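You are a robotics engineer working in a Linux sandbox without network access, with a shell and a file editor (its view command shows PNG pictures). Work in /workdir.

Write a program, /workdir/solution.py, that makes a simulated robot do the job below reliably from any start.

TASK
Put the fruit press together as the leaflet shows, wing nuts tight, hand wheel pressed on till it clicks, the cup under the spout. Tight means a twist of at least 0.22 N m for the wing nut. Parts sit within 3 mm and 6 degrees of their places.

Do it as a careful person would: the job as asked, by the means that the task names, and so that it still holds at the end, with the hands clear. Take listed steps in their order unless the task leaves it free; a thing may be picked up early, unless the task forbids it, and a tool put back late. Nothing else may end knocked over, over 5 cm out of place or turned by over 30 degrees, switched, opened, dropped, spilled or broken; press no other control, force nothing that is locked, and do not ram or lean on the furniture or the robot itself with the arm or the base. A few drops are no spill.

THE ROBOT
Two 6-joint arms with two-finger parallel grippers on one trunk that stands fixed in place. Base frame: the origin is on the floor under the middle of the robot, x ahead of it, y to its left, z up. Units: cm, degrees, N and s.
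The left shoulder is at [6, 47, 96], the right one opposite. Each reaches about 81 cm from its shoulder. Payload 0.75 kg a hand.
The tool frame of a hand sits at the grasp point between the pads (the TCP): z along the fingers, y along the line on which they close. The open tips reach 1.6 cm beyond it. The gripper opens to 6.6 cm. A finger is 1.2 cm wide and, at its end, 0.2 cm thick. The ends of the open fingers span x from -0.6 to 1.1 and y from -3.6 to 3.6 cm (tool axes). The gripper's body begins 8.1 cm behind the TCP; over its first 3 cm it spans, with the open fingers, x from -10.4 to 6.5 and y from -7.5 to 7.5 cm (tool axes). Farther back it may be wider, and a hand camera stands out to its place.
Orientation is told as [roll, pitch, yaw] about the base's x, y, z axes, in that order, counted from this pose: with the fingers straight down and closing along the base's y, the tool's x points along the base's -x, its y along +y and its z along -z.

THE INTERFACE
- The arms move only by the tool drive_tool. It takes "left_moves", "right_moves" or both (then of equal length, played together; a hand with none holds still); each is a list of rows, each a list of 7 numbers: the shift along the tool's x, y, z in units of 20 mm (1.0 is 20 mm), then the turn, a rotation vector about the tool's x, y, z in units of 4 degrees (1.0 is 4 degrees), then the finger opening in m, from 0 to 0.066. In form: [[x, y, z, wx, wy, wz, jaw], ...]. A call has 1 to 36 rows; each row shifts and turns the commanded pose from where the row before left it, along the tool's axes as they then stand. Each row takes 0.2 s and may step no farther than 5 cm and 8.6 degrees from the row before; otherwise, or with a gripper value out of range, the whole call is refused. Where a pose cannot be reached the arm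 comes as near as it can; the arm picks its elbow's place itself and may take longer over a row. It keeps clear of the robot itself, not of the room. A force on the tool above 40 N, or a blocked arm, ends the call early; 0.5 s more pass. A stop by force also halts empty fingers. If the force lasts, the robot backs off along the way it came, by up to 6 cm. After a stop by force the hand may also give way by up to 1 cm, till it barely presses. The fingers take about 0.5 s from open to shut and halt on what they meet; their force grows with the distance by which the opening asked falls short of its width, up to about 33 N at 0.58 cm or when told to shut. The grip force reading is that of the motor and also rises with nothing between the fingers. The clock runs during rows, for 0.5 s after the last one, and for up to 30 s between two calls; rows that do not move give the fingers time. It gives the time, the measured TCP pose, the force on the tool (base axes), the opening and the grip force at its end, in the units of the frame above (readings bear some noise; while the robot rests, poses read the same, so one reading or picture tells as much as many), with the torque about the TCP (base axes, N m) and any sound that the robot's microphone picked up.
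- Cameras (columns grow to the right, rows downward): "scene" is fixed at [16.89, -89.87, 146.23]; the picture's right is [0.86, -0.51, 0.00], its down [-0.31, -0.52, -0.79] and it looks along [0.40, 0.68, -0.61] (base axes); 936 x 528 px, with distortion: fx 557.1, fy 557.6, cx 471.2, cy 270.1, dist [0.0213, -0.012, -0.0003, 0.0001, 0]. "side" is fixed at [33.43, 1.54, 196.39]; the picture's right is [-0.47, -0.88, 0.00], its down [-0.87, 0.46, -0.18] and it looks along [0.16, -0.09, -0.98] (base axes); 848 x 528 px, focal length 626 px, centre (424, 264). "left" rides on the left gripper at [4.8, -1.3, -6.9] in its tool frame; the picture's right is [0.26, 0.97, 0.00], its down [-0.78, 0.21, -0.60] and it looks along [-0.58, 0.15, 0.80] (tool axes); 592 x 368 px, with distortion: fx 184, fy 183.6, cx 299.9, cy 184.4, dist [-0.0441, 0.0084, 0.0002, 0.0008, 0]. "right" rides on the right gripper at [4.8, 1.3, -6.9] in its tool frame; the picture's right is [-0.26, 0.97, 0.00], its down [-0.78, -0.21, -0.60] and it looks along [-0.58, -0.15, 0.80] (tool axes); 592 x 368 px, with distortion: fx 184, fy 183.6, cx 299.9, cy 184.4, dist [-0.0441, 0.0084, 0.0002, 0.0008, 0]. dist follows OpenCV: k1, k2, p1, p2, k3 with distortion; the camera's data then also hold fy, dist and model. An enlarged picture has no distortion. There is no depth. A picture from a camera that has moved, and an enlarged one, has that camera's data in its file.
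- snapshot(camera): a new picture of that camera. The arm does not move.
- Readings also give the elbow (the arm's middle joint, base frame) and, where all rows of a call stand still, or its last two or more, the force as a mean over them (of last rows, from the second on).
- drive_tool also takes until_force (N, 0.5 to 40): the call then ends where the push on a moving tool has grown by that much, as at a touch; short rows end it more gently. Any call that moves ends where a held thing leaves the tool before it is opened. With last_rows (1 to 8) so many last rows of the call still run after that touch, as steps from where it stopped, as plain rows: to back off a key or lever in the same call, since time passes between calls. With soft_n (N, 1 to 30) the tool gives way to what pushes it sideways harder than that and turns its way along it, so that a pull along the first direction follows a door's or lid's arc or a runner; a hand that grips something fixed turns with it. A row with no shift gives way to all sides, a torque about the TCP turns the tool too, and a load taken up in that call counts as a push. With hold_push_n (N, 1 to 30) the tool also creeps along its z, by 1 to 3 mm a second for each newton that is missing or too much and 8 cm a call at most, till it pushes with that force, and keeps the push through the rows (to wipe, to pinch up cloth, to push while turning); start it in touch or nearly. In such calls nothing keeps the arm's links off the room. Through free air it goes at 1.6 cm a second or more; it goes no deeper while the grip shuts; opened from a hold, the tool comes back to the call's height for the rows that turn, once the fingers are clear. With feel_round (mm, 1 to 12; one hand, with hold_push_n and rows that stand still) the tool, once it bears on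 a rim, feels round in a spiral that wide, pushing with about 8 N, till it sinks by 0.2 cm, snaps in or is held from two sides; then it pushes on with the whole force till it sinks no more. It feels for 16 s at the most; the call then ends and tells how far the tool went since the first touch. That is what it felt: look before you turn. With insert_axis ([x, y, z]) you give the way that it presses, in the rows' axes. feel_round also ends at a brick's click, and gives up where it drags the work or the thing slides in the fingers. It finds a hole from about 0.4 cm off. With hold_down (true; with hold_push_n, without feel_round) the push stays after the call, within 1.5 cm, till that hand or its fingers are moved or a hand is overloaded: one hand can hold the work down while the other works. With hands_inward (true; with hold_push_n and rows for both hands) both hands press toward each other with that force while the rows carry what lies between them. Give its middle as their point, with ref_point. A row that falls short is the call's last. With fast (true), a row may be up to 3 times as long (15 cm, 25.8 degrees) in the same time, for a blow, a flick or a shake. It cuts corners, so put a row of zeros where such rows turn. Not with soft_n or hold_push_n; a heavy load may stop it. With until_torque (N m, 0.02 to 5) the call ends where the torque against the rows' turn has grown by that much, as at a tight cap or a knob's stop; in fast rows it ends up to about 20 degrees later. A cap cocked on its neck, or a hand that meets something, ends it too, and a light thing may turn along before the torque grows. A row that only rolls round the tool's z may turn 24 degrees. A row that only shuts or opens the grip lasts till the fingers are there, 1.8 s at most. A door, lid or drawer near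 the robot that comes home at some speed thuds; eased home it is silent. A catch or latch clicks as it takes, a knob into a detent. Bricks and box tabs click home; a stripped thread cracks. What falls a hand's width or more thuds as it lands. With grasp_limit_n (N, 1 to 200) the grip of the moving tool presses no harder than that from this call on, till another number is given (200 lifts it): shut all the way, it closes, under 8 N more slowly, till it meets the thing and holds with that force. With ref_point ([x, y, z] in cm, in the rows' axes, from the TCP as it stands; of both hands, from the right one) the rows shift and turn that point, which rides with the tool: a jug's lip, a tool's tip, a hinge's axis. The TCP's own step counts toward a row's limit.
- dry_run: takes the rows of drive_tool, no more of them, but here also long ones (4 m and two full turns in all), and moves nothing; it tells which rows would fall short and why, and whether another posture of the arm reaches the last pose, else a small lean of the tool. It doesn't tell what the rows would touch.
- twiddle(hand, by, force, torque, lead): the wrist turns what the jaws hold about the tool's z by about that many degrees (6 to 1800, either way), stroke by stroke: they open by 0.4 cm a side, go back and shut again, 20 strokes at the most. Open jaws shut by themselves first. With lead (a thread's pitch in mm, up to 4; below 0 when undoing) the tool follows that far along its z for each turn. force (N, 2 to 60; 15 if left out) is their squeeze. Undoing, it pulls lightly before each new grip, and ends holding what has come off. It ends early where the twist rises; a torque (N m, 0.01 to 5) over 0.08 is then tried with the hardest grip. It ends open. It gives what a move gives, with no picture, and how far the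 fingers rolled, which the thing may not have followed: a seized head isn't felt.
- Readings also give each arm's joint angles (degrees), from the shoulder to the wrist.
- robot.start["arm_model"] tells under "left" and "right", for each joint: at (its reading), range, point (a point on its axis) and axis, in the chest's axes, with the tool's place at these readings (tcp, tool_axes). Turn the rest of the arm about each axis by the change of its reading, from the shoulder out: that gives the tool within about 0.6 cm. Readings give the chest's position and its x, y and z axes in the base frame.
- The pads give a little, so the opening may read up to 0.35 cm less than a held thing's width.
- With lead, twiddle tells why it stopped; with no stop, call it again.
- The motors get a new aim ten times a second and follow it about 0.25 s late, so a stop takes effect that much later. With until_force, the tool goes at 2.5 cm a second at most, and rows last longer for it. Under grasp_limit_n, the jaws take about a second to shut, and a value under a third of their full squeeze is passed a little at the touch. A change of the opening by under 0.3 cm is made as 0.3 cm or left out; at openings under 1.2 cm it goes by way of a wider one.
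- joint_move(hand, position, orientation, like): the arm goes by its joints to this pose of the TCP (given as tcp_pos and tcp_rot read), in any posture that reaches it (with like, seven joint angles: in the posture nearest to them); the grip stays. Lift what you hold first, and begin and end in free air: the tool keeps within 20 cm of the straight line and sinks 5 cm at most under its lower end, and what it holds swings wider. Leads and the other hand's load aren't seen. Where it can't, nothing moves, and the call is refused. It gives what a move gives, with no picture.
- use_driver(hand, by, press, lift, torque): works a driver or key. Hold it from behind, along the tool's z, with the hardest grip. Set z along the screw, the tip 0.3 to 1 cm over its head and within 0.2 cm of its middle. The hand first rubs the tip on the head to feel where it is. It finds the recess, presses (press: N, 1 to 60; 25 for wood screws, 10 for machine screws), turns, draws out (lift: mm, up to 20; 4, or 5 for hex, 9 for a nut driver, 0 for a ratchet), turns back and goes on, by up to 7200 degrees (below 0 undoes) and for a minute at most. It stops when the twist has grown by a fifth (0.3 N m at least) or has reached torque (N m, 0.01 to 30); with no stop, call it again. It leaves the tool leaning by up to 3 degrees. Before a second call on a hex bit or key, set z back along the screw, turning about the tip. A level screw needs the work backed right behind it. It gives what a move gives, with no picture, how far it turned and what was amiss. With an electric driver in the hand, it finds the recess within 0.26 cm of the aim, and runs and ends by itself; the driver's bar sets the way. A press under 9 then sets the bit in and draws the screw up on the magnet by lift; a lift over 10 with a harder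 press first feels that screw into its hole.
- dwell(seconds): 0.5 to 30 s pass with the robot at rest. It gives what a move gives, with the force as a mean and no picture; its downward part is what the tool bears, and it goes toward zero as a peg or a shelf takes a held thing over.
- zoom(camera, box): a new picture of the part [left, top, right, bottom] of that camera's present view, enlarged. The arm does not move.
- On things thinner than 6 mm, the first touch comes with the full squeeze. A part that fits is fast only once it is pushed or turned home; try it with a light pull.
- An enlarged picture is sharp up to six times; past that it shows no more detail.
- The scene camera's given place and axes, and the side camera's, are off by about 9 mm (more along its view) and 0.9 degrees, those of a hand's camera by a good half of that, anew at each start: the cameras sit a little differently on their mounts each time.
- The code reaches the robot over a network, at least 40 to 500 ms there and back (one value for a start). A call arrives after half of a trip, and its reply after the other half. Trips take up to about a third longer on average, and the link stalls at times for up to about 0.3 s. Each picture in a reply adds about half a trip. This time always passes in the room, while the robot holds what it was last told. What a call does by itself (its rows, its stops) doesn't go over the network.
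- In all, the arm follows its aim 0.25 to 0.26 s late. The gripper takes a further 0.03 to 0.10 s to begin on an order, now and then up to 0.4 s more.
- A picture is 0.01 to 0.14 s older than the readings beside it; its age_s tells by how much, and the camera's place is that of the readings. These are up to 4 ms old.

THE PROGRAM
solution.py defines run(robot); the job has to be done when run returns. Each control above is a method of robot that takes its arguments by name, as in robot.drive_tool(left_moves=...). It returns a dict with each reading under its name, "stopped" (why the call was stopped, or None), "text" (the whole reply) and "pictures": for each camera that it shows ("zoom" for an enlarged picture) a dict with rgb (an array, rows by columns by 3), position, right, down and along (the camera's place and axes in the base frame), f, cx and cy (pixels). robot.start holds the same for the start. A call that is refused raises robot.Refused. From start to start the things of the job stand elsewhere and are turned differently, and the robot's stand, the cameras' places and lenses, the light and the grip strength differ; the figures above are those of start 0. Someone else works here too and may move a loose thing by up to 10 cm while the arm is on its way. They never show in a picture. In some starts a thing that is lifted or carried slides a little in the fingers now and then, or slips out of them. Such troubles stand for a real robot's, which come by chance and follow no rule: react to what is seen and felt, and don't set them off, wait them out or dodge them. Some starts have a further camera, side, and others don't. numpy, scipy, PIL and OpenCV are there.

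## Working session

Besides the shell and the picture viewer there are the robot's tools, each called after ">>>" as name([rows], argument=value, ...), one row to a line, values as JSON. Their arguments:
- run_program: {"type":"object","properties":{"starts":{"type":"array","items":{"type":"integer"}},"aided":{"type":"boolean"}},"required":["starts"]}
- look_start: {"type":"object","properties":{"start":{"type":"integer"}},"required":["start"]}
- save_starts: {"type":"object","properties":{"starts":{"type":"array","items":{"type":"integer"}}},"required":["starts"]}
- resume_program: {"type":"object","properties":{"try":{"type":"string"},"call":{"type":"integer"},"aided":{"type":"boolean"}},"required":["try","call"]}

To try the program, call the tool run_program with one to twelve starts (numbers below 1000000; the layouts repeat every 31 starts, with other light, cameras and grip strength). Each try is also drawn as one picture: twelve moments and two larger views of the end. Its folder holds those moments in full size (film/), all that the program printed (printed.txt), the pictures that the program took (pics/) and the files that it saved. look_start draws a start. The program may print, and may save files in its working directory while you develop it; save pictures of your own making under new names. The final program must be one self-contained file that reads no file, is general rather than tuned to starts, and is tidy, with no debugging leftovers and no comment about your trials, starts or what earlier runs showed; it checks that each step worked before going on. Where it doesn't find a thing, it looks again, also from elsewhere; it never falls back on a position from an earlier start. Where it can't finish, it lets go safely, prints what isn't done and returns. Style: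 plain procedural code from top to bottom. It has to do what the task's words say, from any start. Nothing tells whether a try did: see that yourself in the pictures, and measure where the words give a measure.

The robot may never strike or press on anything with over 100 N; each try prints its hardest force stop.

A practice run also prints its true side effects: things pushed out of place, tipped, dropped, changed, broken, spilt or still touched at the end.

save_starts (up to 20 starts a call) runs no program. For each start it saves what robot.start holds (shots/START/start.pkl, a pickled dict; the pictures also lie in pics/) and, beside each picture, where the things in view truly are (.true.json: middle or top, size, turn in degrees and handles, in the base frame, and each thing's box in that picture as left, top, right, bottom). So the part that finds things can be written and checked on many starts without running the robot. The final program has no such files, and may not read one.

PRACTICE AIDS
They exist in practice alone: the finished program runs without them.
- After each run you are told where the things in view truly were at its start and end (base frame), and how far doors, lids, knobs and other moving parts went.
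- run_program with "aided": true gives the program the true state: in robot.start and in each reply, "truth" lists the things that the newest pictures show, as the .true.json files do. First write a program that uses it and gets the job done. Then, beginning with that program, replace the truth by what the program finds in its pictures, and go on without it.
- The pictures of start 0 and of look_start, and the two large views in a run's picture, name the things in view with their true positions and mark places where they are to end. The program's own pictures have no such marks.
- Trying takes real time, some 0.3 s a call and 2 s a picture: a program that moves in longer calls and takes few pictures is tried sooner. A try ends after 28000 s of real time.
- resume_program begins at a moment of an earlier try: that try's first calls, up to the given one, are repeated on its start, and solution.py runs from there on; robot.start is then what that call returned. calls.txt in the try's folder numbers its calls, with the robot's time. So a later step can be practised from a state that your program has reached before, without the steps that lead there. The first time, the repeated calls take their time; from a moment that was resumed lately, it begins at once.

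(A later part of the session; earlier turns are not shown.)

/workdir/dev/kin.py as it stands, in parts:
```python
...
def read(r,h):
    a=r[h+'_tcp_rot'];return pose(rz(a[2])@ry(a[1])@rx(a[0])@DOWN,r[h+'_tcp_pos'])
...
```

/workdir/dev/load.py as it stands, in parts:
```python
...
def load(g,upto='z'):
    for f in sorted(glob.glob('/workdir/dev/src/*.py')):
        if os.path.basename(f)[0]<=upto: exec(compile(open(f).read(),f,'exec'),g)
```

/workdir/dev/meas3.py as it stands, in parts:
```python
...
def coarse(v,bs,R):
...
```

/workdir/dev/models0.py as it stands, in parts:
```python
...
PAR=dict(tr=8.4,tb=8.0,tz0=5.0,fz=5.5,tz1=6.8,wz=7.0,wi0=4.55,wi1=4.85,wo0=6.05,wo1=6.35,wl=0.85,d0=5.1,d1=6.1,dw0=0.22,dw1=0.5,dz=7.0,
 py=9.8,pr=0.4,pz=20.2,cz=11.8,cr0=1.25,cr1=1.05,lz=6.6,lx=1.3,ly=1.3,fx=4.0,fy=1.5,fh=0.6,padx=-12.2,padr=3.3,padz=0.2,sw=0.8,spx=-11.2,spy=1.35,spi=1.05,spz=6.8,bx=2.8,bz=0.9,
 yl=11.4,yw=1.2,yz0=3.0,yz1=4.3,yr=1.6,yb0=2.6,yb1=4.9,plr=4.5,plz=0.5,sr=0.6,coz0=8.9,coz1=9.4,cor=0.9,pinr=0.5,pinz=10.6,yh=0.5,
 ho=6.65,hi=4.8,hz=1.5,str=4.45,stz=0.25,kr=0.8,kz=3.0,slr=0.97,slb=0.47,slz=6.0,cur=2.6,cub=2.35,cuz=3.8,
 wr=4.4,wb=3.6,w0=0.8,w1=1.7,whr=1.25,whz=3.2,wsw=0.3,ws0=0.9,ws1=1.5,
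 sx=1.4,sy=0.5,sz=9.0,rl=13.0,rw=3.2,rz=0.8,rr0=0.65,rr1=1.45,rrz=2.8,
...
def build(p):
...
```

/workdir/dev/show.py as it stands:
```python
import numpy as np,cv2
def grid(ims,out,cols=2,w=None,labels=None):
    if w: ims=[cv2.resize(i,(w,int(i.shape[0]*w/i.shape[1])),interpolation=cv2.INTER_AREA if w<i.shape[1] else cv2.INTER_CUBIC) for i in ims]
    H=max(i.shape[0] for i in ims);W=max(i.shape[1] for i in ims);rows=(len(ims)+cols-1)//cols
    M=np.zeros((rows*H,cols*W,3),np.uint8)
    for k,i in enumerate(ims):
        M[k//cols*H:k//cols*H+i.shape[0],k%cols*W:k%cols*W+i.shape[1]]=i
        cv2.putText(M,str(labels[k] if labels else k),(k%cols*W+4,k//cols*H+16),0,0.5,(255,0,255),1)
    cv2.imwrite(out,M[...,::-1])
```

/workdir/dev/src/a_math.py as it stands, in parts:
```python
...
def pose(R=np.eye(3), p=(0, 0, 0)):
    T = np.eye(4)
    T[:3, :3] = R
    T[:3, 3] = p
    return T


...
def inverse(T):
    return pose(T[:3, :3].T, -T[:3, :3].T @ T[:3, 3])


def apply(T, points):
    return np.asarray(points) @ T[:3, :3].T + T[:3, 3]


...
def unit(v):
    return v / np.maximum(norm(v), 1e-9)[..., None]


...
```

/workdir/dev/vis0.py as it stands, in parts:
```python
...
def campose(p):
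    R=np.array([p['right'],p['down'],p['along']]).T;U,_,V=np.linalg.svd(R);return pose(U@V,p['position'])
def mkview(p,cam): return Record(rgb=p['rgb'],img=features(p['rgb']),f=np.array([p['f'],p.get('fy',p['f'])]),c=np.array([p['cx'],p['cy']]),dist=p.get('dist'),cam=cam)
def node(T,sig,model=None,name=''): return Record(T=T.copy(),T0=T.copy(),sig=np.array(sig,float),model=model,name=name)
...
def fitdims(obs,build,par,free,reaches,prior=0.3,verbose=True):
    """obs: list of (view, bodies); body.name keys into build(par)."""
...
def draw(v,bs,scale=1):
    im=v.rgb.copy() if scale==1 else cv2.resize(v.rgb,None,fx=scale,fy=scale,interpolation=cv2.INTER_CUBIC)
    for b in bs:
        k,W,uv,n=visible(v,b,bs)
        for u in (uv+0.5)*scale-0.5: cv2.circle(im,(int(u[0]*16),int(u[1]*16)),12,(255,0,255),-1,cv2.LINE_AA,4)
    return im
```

>>> run_program(starts=[0], aided=true)

```text
start 0: the program ran to its end; ended at 155 s after 102 calls; force stops 0; side effects: none; picture: runs/014_start0/film.png
truly, at the start (base frame, cm): oak stave middle [60.4, 29.7, 79.3], turned -106.0 degrees; oak stave middle [58.9, 24.7, 79.3], turned -106.0 degrees; oak stave middle [57.5, 19.7, 79.3], turned -106.0 degrees; oak stave middle [56.0, 14.7, 79.3], turned -106.0 degrees; oak stave middle [54.5, 9.8, 79.3], turned -106.0 degrees; oak stave middle [56.0, -29.6, 79.3], turned -90.0 degrees; oak stave middle [56.0, -34.8, 79.3], turned -90.0 degrees; oak stave middle [56.0, -40.0, 79.3], turned -90.0 degrees; oak stave middle [56.0, -45.2, 79.3], turned -90.0 degrees; oak stave middle [56.0, -50.4, 79.3], turned -90.0 degrees; post sleeve middle [46.7, 27.0, 77.0], turned 155.0 degrees; post sleeve middle [39.0, -11.0, 77.0], turned 52.0 degrees; strainer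 disc middle [41.0, 35.9, 75.5], turned 27.0 degrees; basket hoop middle [76.9, -40.5, 74.7], turned 85.0 degrees; press yoke middle [72.1, 25.0, 79.3], turned 94.0 degrees; enamel juice cup middle [41.2, 4.8, 75.9], turned -101.0 degrees
truly, at the end (base frame, cm): oak stave middle [60.4, 29.7, 79.3], turned -106.0 degrees; oak stave middle [58.9, 24.7, 79.3], turned -106.0 degrees; oak stave middle [57.5, 19.7, 79.3], turned -106.0 degrees; oak stave middle [56.0, 14.7, 79.3], turned -106.0 degrees; oak stave middle [54.5, 9.8, 79.3], turned -106.0 degrees; oak stave middle [56.0, -29.6, 79.3], turned -90.0 degrees; oak stave middle [56.0, -34.8, 79.3], turned -90.0 degrees; oak stave middle [56.0, -40.0, 79.3], turned -90.0 degrees; oak stave middle [56.0, -45.2, 79.3], turned -90.0 degrees; oak stave middle [56.0, -50.4, 79.3], turned -90.0 degrees; post sleeve middle [46.7, 27.0, 77.0], turned 155.0 degrees; post sleeve middle [39.0, -11.0, 77.0], turned 52.0 degrees; strainer disc middle [41.0, 35.9, 75.5], turned 27.0 degrees; basket hoop middle [76.9, -40.5, 74.7], turned 85.0 degrees; press yoke middle [72.1, 25.0, 79.3], turned 94.0 degrees; enamel juice cup middle [41.2, 4.8, 75.9], turned -101.0 degrees
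```

```bash
cd /workdir/dev; python3 - <<'E'
from show import *
import pickle
d=pickle.load(open('../runs/014_start0/log.pkl','rb'))
grid([c['z']['rgb'] for c in d['c']]+[d['c'][2]['hand']['rgb']],'/tmp/a.png',3,w=640)
g=lambda i:(255*(i/255.)**0.6).astype(np.uint8)
G=d['g'];grid([g(G[0]['side']['rgb']),g(G[2]['side']['rgb']),g(G[3]['side']['rgb']),g(G[3]['wide']['rgb'])],'/tmp/b.png',2)
print([x['jaw'] for x in G],[x['jaw'] for x in d['h']])
E
```

```text
[6.6, 1.99, 0.0, 6.6, 6.6] [6.6, 4.0, 1.99, 0.99, 0.0]
```

View /tmp/a.png

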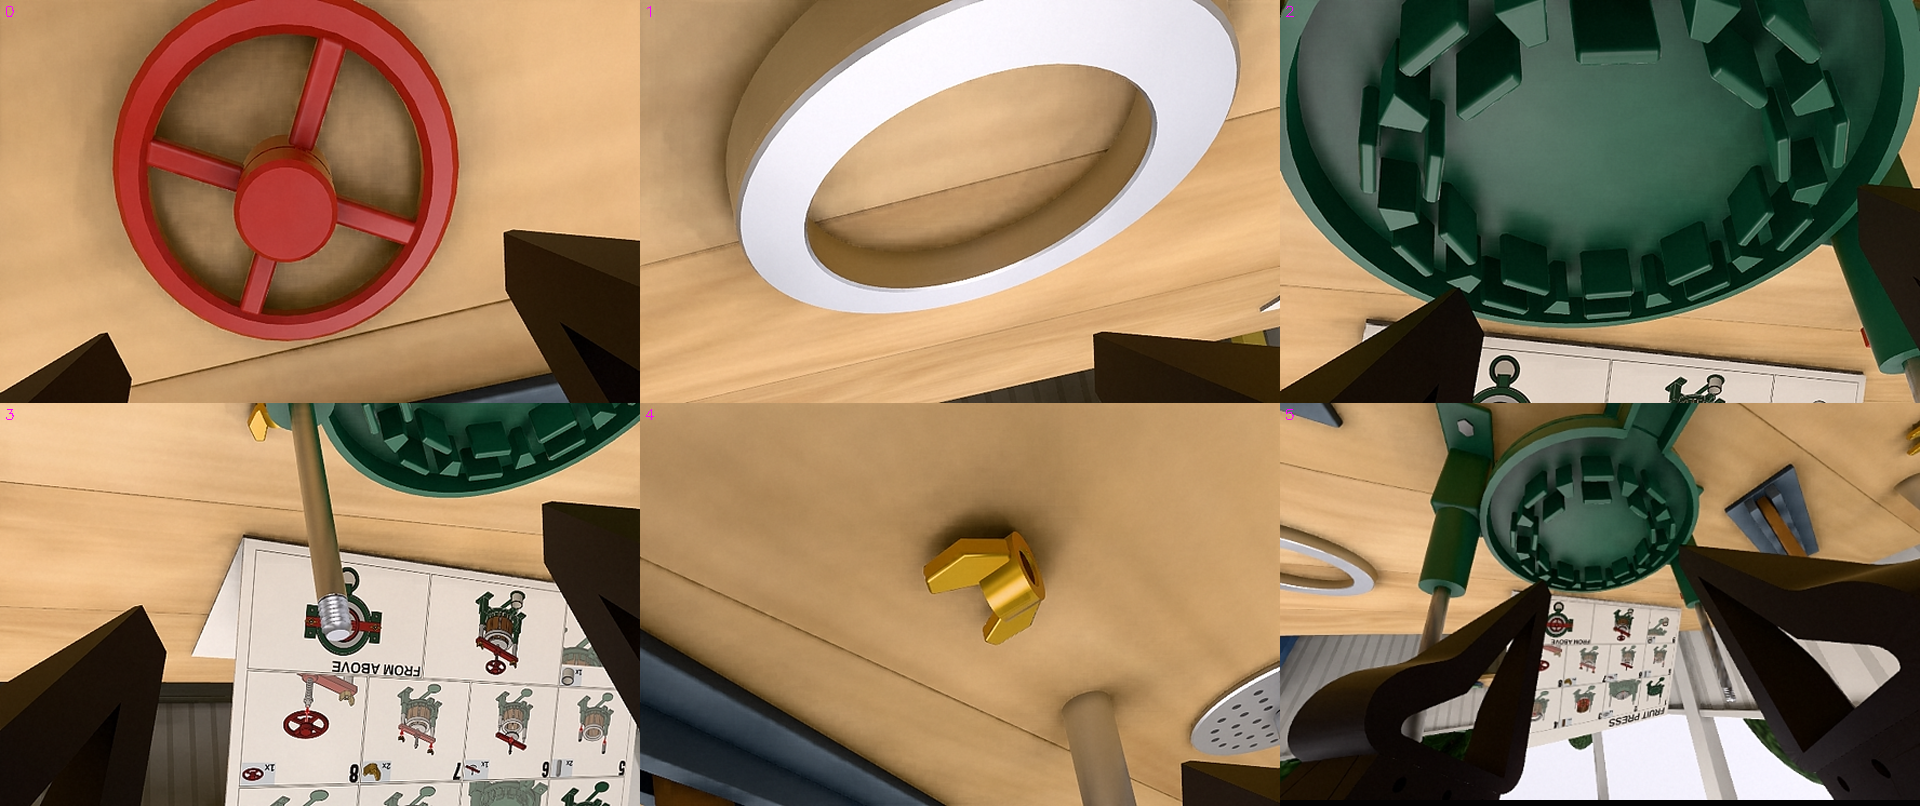

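View /tmp/b.png

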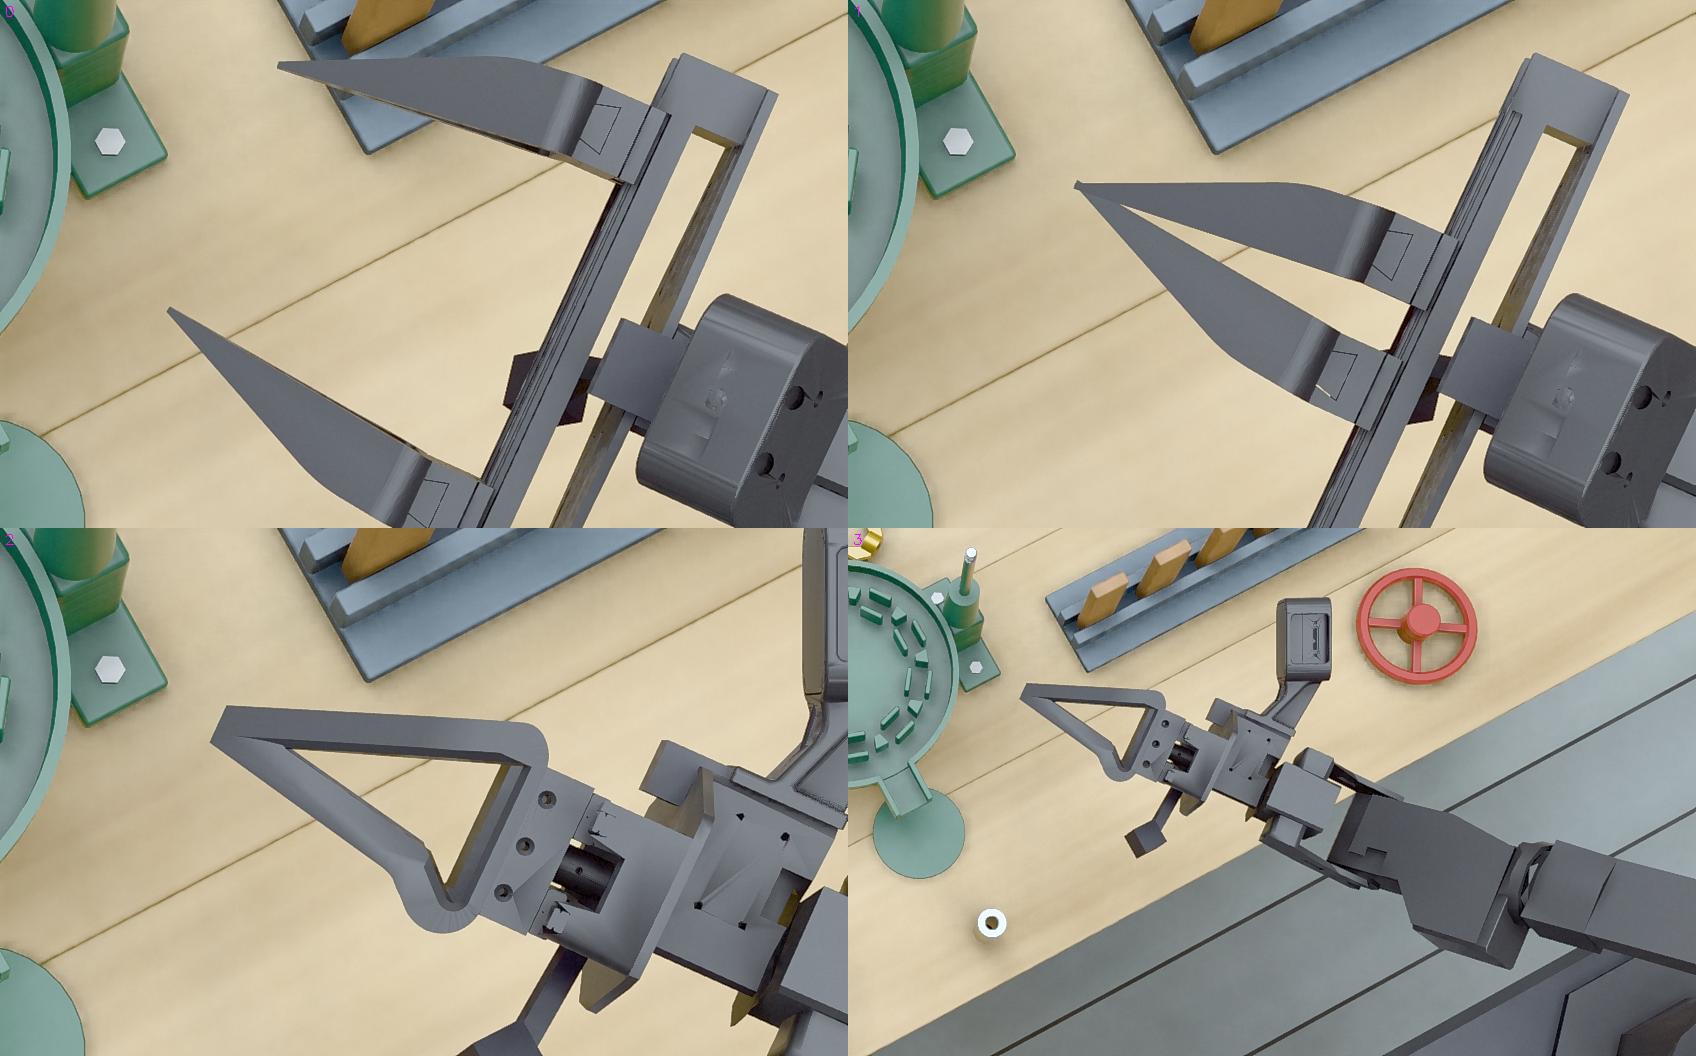

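```bash
cd /workdir/dev; export OMP_NUM_THREADS=1
cat > meas5.py <<'E'
from models0 import *
from show import *
import pickle,json,tri
P2,allobs=pickle.load(open('m2.pkl','rb'));PAR.update(P2)
def pic(n,run='001_start0'):
    p=json.load(open(f'../runs/{run}/pics/{n}.json'));p['rgb']=cv2.imread(f'../runs/{run}/pics/{n}.png')[...,::-1].copy()
    for k in('position','right','down','along'): p[k]=np.array(p[k])
    return p
print(type(allobs[0][0]),len(allobs[0]))
cams=allobs[0][0]
print(cams.keys() if isinstance(cams,dict) else [type(c) for c in cams][:3])
a,b=pic('007_zoom'),pic('008_zoom');d=pickle.load(open('../runs/014_start0/log.pkl','rb'))
c=d['c'][4]['z']
grid([a['rgb'][5:85,385:485],b['rgb'][300:385,650:760],c['rgb'][110:235,250:400],pic('005_zoom')['rgb'][60:120,290:360]],'/tmp/a.png',4,w=450)
E
python3 meas5.py
```

```text
<class 'dict'> 2
dict_keys(['scene', 'side'])
```

View /tmp/a.png

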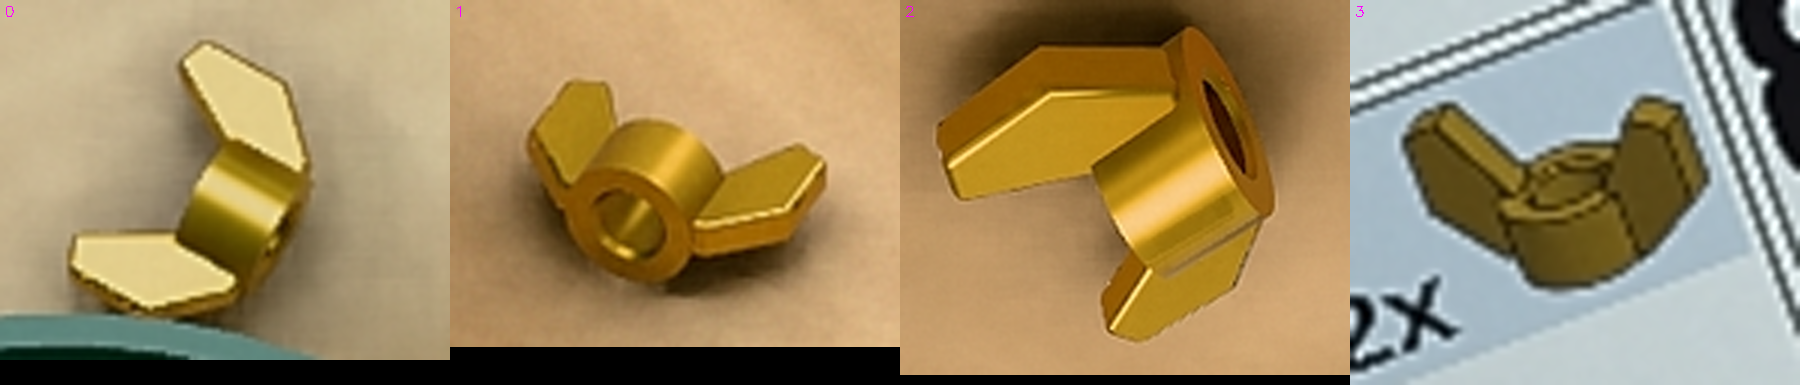

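```bash
cd /workdir/dev; export OMP_NUM_THREADS=1; cat > meas5.py <<'E'
from models0 import *
from show import *
import pickle,json,tri
np.set_printoptions(suppress=True,precision=2,linewidth=160)
P2,allobs=pickle.load(open('m2.pkl','rb'));PAR.update(P2)
def pic(n,run='001_start0'):
    p=json.load(open(f'../runs/{run}/pics/{n}.json'));p['rgb']=cv2.imread(f'../runs/{run}/pics/{n}.png')[...,::-1].copy()
    for k in('position','right','down','along'): p[k]=np.array(p[k])
    return p
cams=allobs[0][0]
for c in cams.values(): c.T0=c.T.copy();c.sig=c.sig*0+1e-3
def true(p,c): return {**p,'position':c.T[:3,3],'right':c.T[:3,0],'down':c.T[:3,1],'along':c.T[:3,2]}
a,b=pic('007_zoom'),pic('008_zoom');d=pickle.load(open('../runs/014_start0/log.pkl','rb'))
A=true(a,cams['side']);g=lambda u,v:tri.onz(A,385+u/4.5,5+v/4.5,75.0)
t1,t2,hb=g(207,42),g(75,236),g(275,225);xx=unit(t1-t2);zz=np.cross(xx,Z);zz*=np.sign(zz@(t1-hb));mid=(t1+t2)/2
o=mid+zz*((hb-mid)@zz);T=pose(np.array([xx,np.cross(zz,xx),zz]).T,[o[0],o[1],74.8])
print([apply(inverse(T),g(*u))[[0,2]] for u in((305,168),(285,80),(207,42),(182,64),(225,140))])
PAR.update(nr=.78,nz=1.0,nt=.22,n1x=.72,n1z=.08,n2x=1.6,n2z=.85,n3x=1.8,n3z=2.05,n4x=1.4,n4z=2.15,n5x=.72,n5z=1.0)
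nut=node(T,[.3,.3,.2,5,5,5],build(PAR)['nut'],'nut');va,vb=mkview(a,cams['side']),mkview(b,cams['scene'])
free='nr nb nz nt n1z n2x n2z n3x n3z n4x n4z n5z'.split()
fitdims([(va,[nut]),(vb,[nut])],build,PAR,[],[.3,.2,.15],verbose=False)
fitdims([(va,[nut]),(vb,[nut])],build,PAR,free,[.2,.15,.1,.1,.08,.06,.06],prior=.15);print(nut.T)
ims=[draw(va,[nut],4)[20:340,1540:1940],draw(vb,[nut],4)[1200:1540,2600:3040]]
# pockets from the close-up
base=[x for x in allobs[0][1] if x.name=='base'][0];base.T0=base.T.copy();base.sig=base.sig*0+1e-3
c=d['c'][2];cam=node(campose(c['hand']),[2,2,2,6,6,6]);v=mkview(c['hand'],cam);z=mkview(c['z'],cam);M=build(PAR);base.model=M['base']
exec(open('meas3.py').read().split('res={}')[0].split('build(PAR)')[1])
coarse(v,[base],7);fitdims([(v,[base])],lambda p:M,PAR,[],[1,.8,.6,.5,.4,.3,.2],verbose=False)
fitdims([(v,[base]),(z,[base]),(va,[base]),(vb,[base])],build,PAR,'wi0 wi1 wo0 wo1 wl wz d0 d1 dw0 dw1 dz fz tr tb tz1'.split(),[.2,.15,.1,.08,.06,.05,.05],prior=.1)
ims.append(draw(z,[base],2)[:600,200:1000])
grid(ims,'/tmp/a.png',3,w=600)
S,C=true(pic('000_side'),cams['side']),true(pic('000_scene'),cams['scene'])
for n,u,w in (('tl',(117,76),(526,79)),('bl',(201,203),(471,183)),('br',(396,129),(552,268))): print(n,tri.tri((S,*u),(C,*w)))
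print('tr',[tri.onz(C,630,147,h) for h in (100,102,104)],'foot',tri.onz(C,623,250,74),tri.onz(C,556,269,74))
print('table',[tri.onz(S,*u,74) for u in((10,187),(150,518),(768,185))])
E
python3 meas5.py
```

```text
[array([0.81, 0.09]), array([1.65, 0.94]), array([1.54, 2.05]), array([1.12, 2.16]), array([0.57, 1.15])]
median res mm 0.35 nr=0.79? nb=0.42? nz=1.06? nt=0.18? n1z=0.05? n2x=1.59? n2z=0.85? n3x=1.78? n3z=2.07? n4x=1.36? n4z=2.16? n5z=1.02?
[[  0.52  -0.02   0.85  68.93]
 [ -0.85   0.01   0.52 -17.7 ]
 [ -0.02  -1.    -0.01  74.84]
 [  0.     0.     0.     1.  ]]
median res mm 0.25 wi0=4.62? wi1=4.90? wo0=6.15? wo1=6.45? wl=0.85? wz=7.45 d0=5.40 d1=6.27 dw0=0.22 dw1=0.50 dz=7.38 fz=5.57 tr=8.48 tb=8.07 tz1=6.79
tl [100.16  23.03 100.65]
bl [85.37 24.7  74.65]
br [ 80.94 -16.99  74.88]
tr [array([ 96.11, -18.49, 100.  ]), array([ 92.72, -21.57, 102.  ]), array([ 89.32, -24.65, 104.  ])] foot [100.14 -18.65  74.  ] [ 82.5  -16.81  74.  ]
table [array([106.65,  57.62,  74.  ]), array([35.1 , 57.71, 74.  ]), array([ 35.22, -77.83,  74.  ])]
```

View /tmp/a.png

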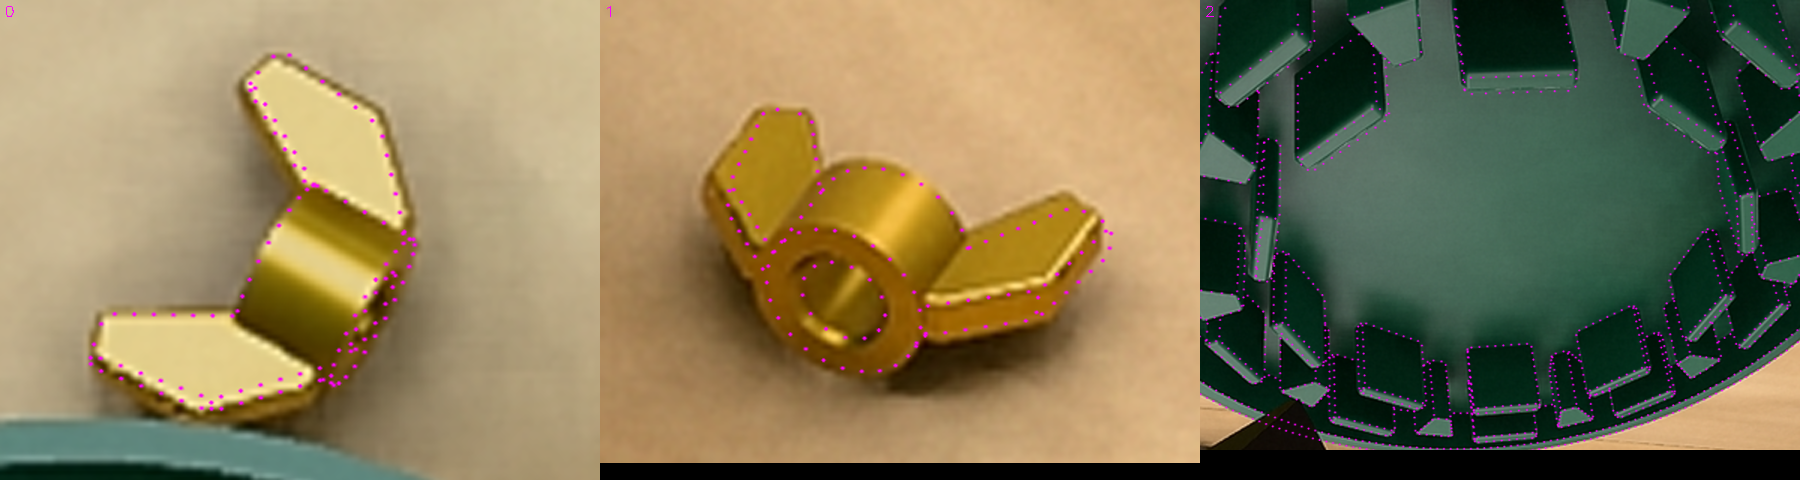

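```bash
cd /workdir; ls dev dev/src runs shots | head -120
```

```text
dev:
__pycache__
b_patch.py
cam.py
exp_util.py
kin.py
load.py
m2.pkl
m3.pkl
meas1.py
meas2.py
meas3.py
meas4.py
meas5.py
models0.py
show.py
src
tri.py
vis0.py

dev/src:
a_math.py
b_solids.py
c_kinematics.py

runs:
001_start0
004_start0
005_start0
006_start0
006_start18
006_start19
006_start2
006_start24
006_start7
007_start0
007_start2
007_start24
008_start0
008_start2
009_start0
010_start0
011_start0
012_start0
013_start0
014_start0

shots:
0
1
10
11
12
13
14
15
16
17
18
19
2
20
21
22
23
24
25
26
27
28
29
3
30
31
32
33
34
35
36
37
38
39
4
5
6
7
8
9
```

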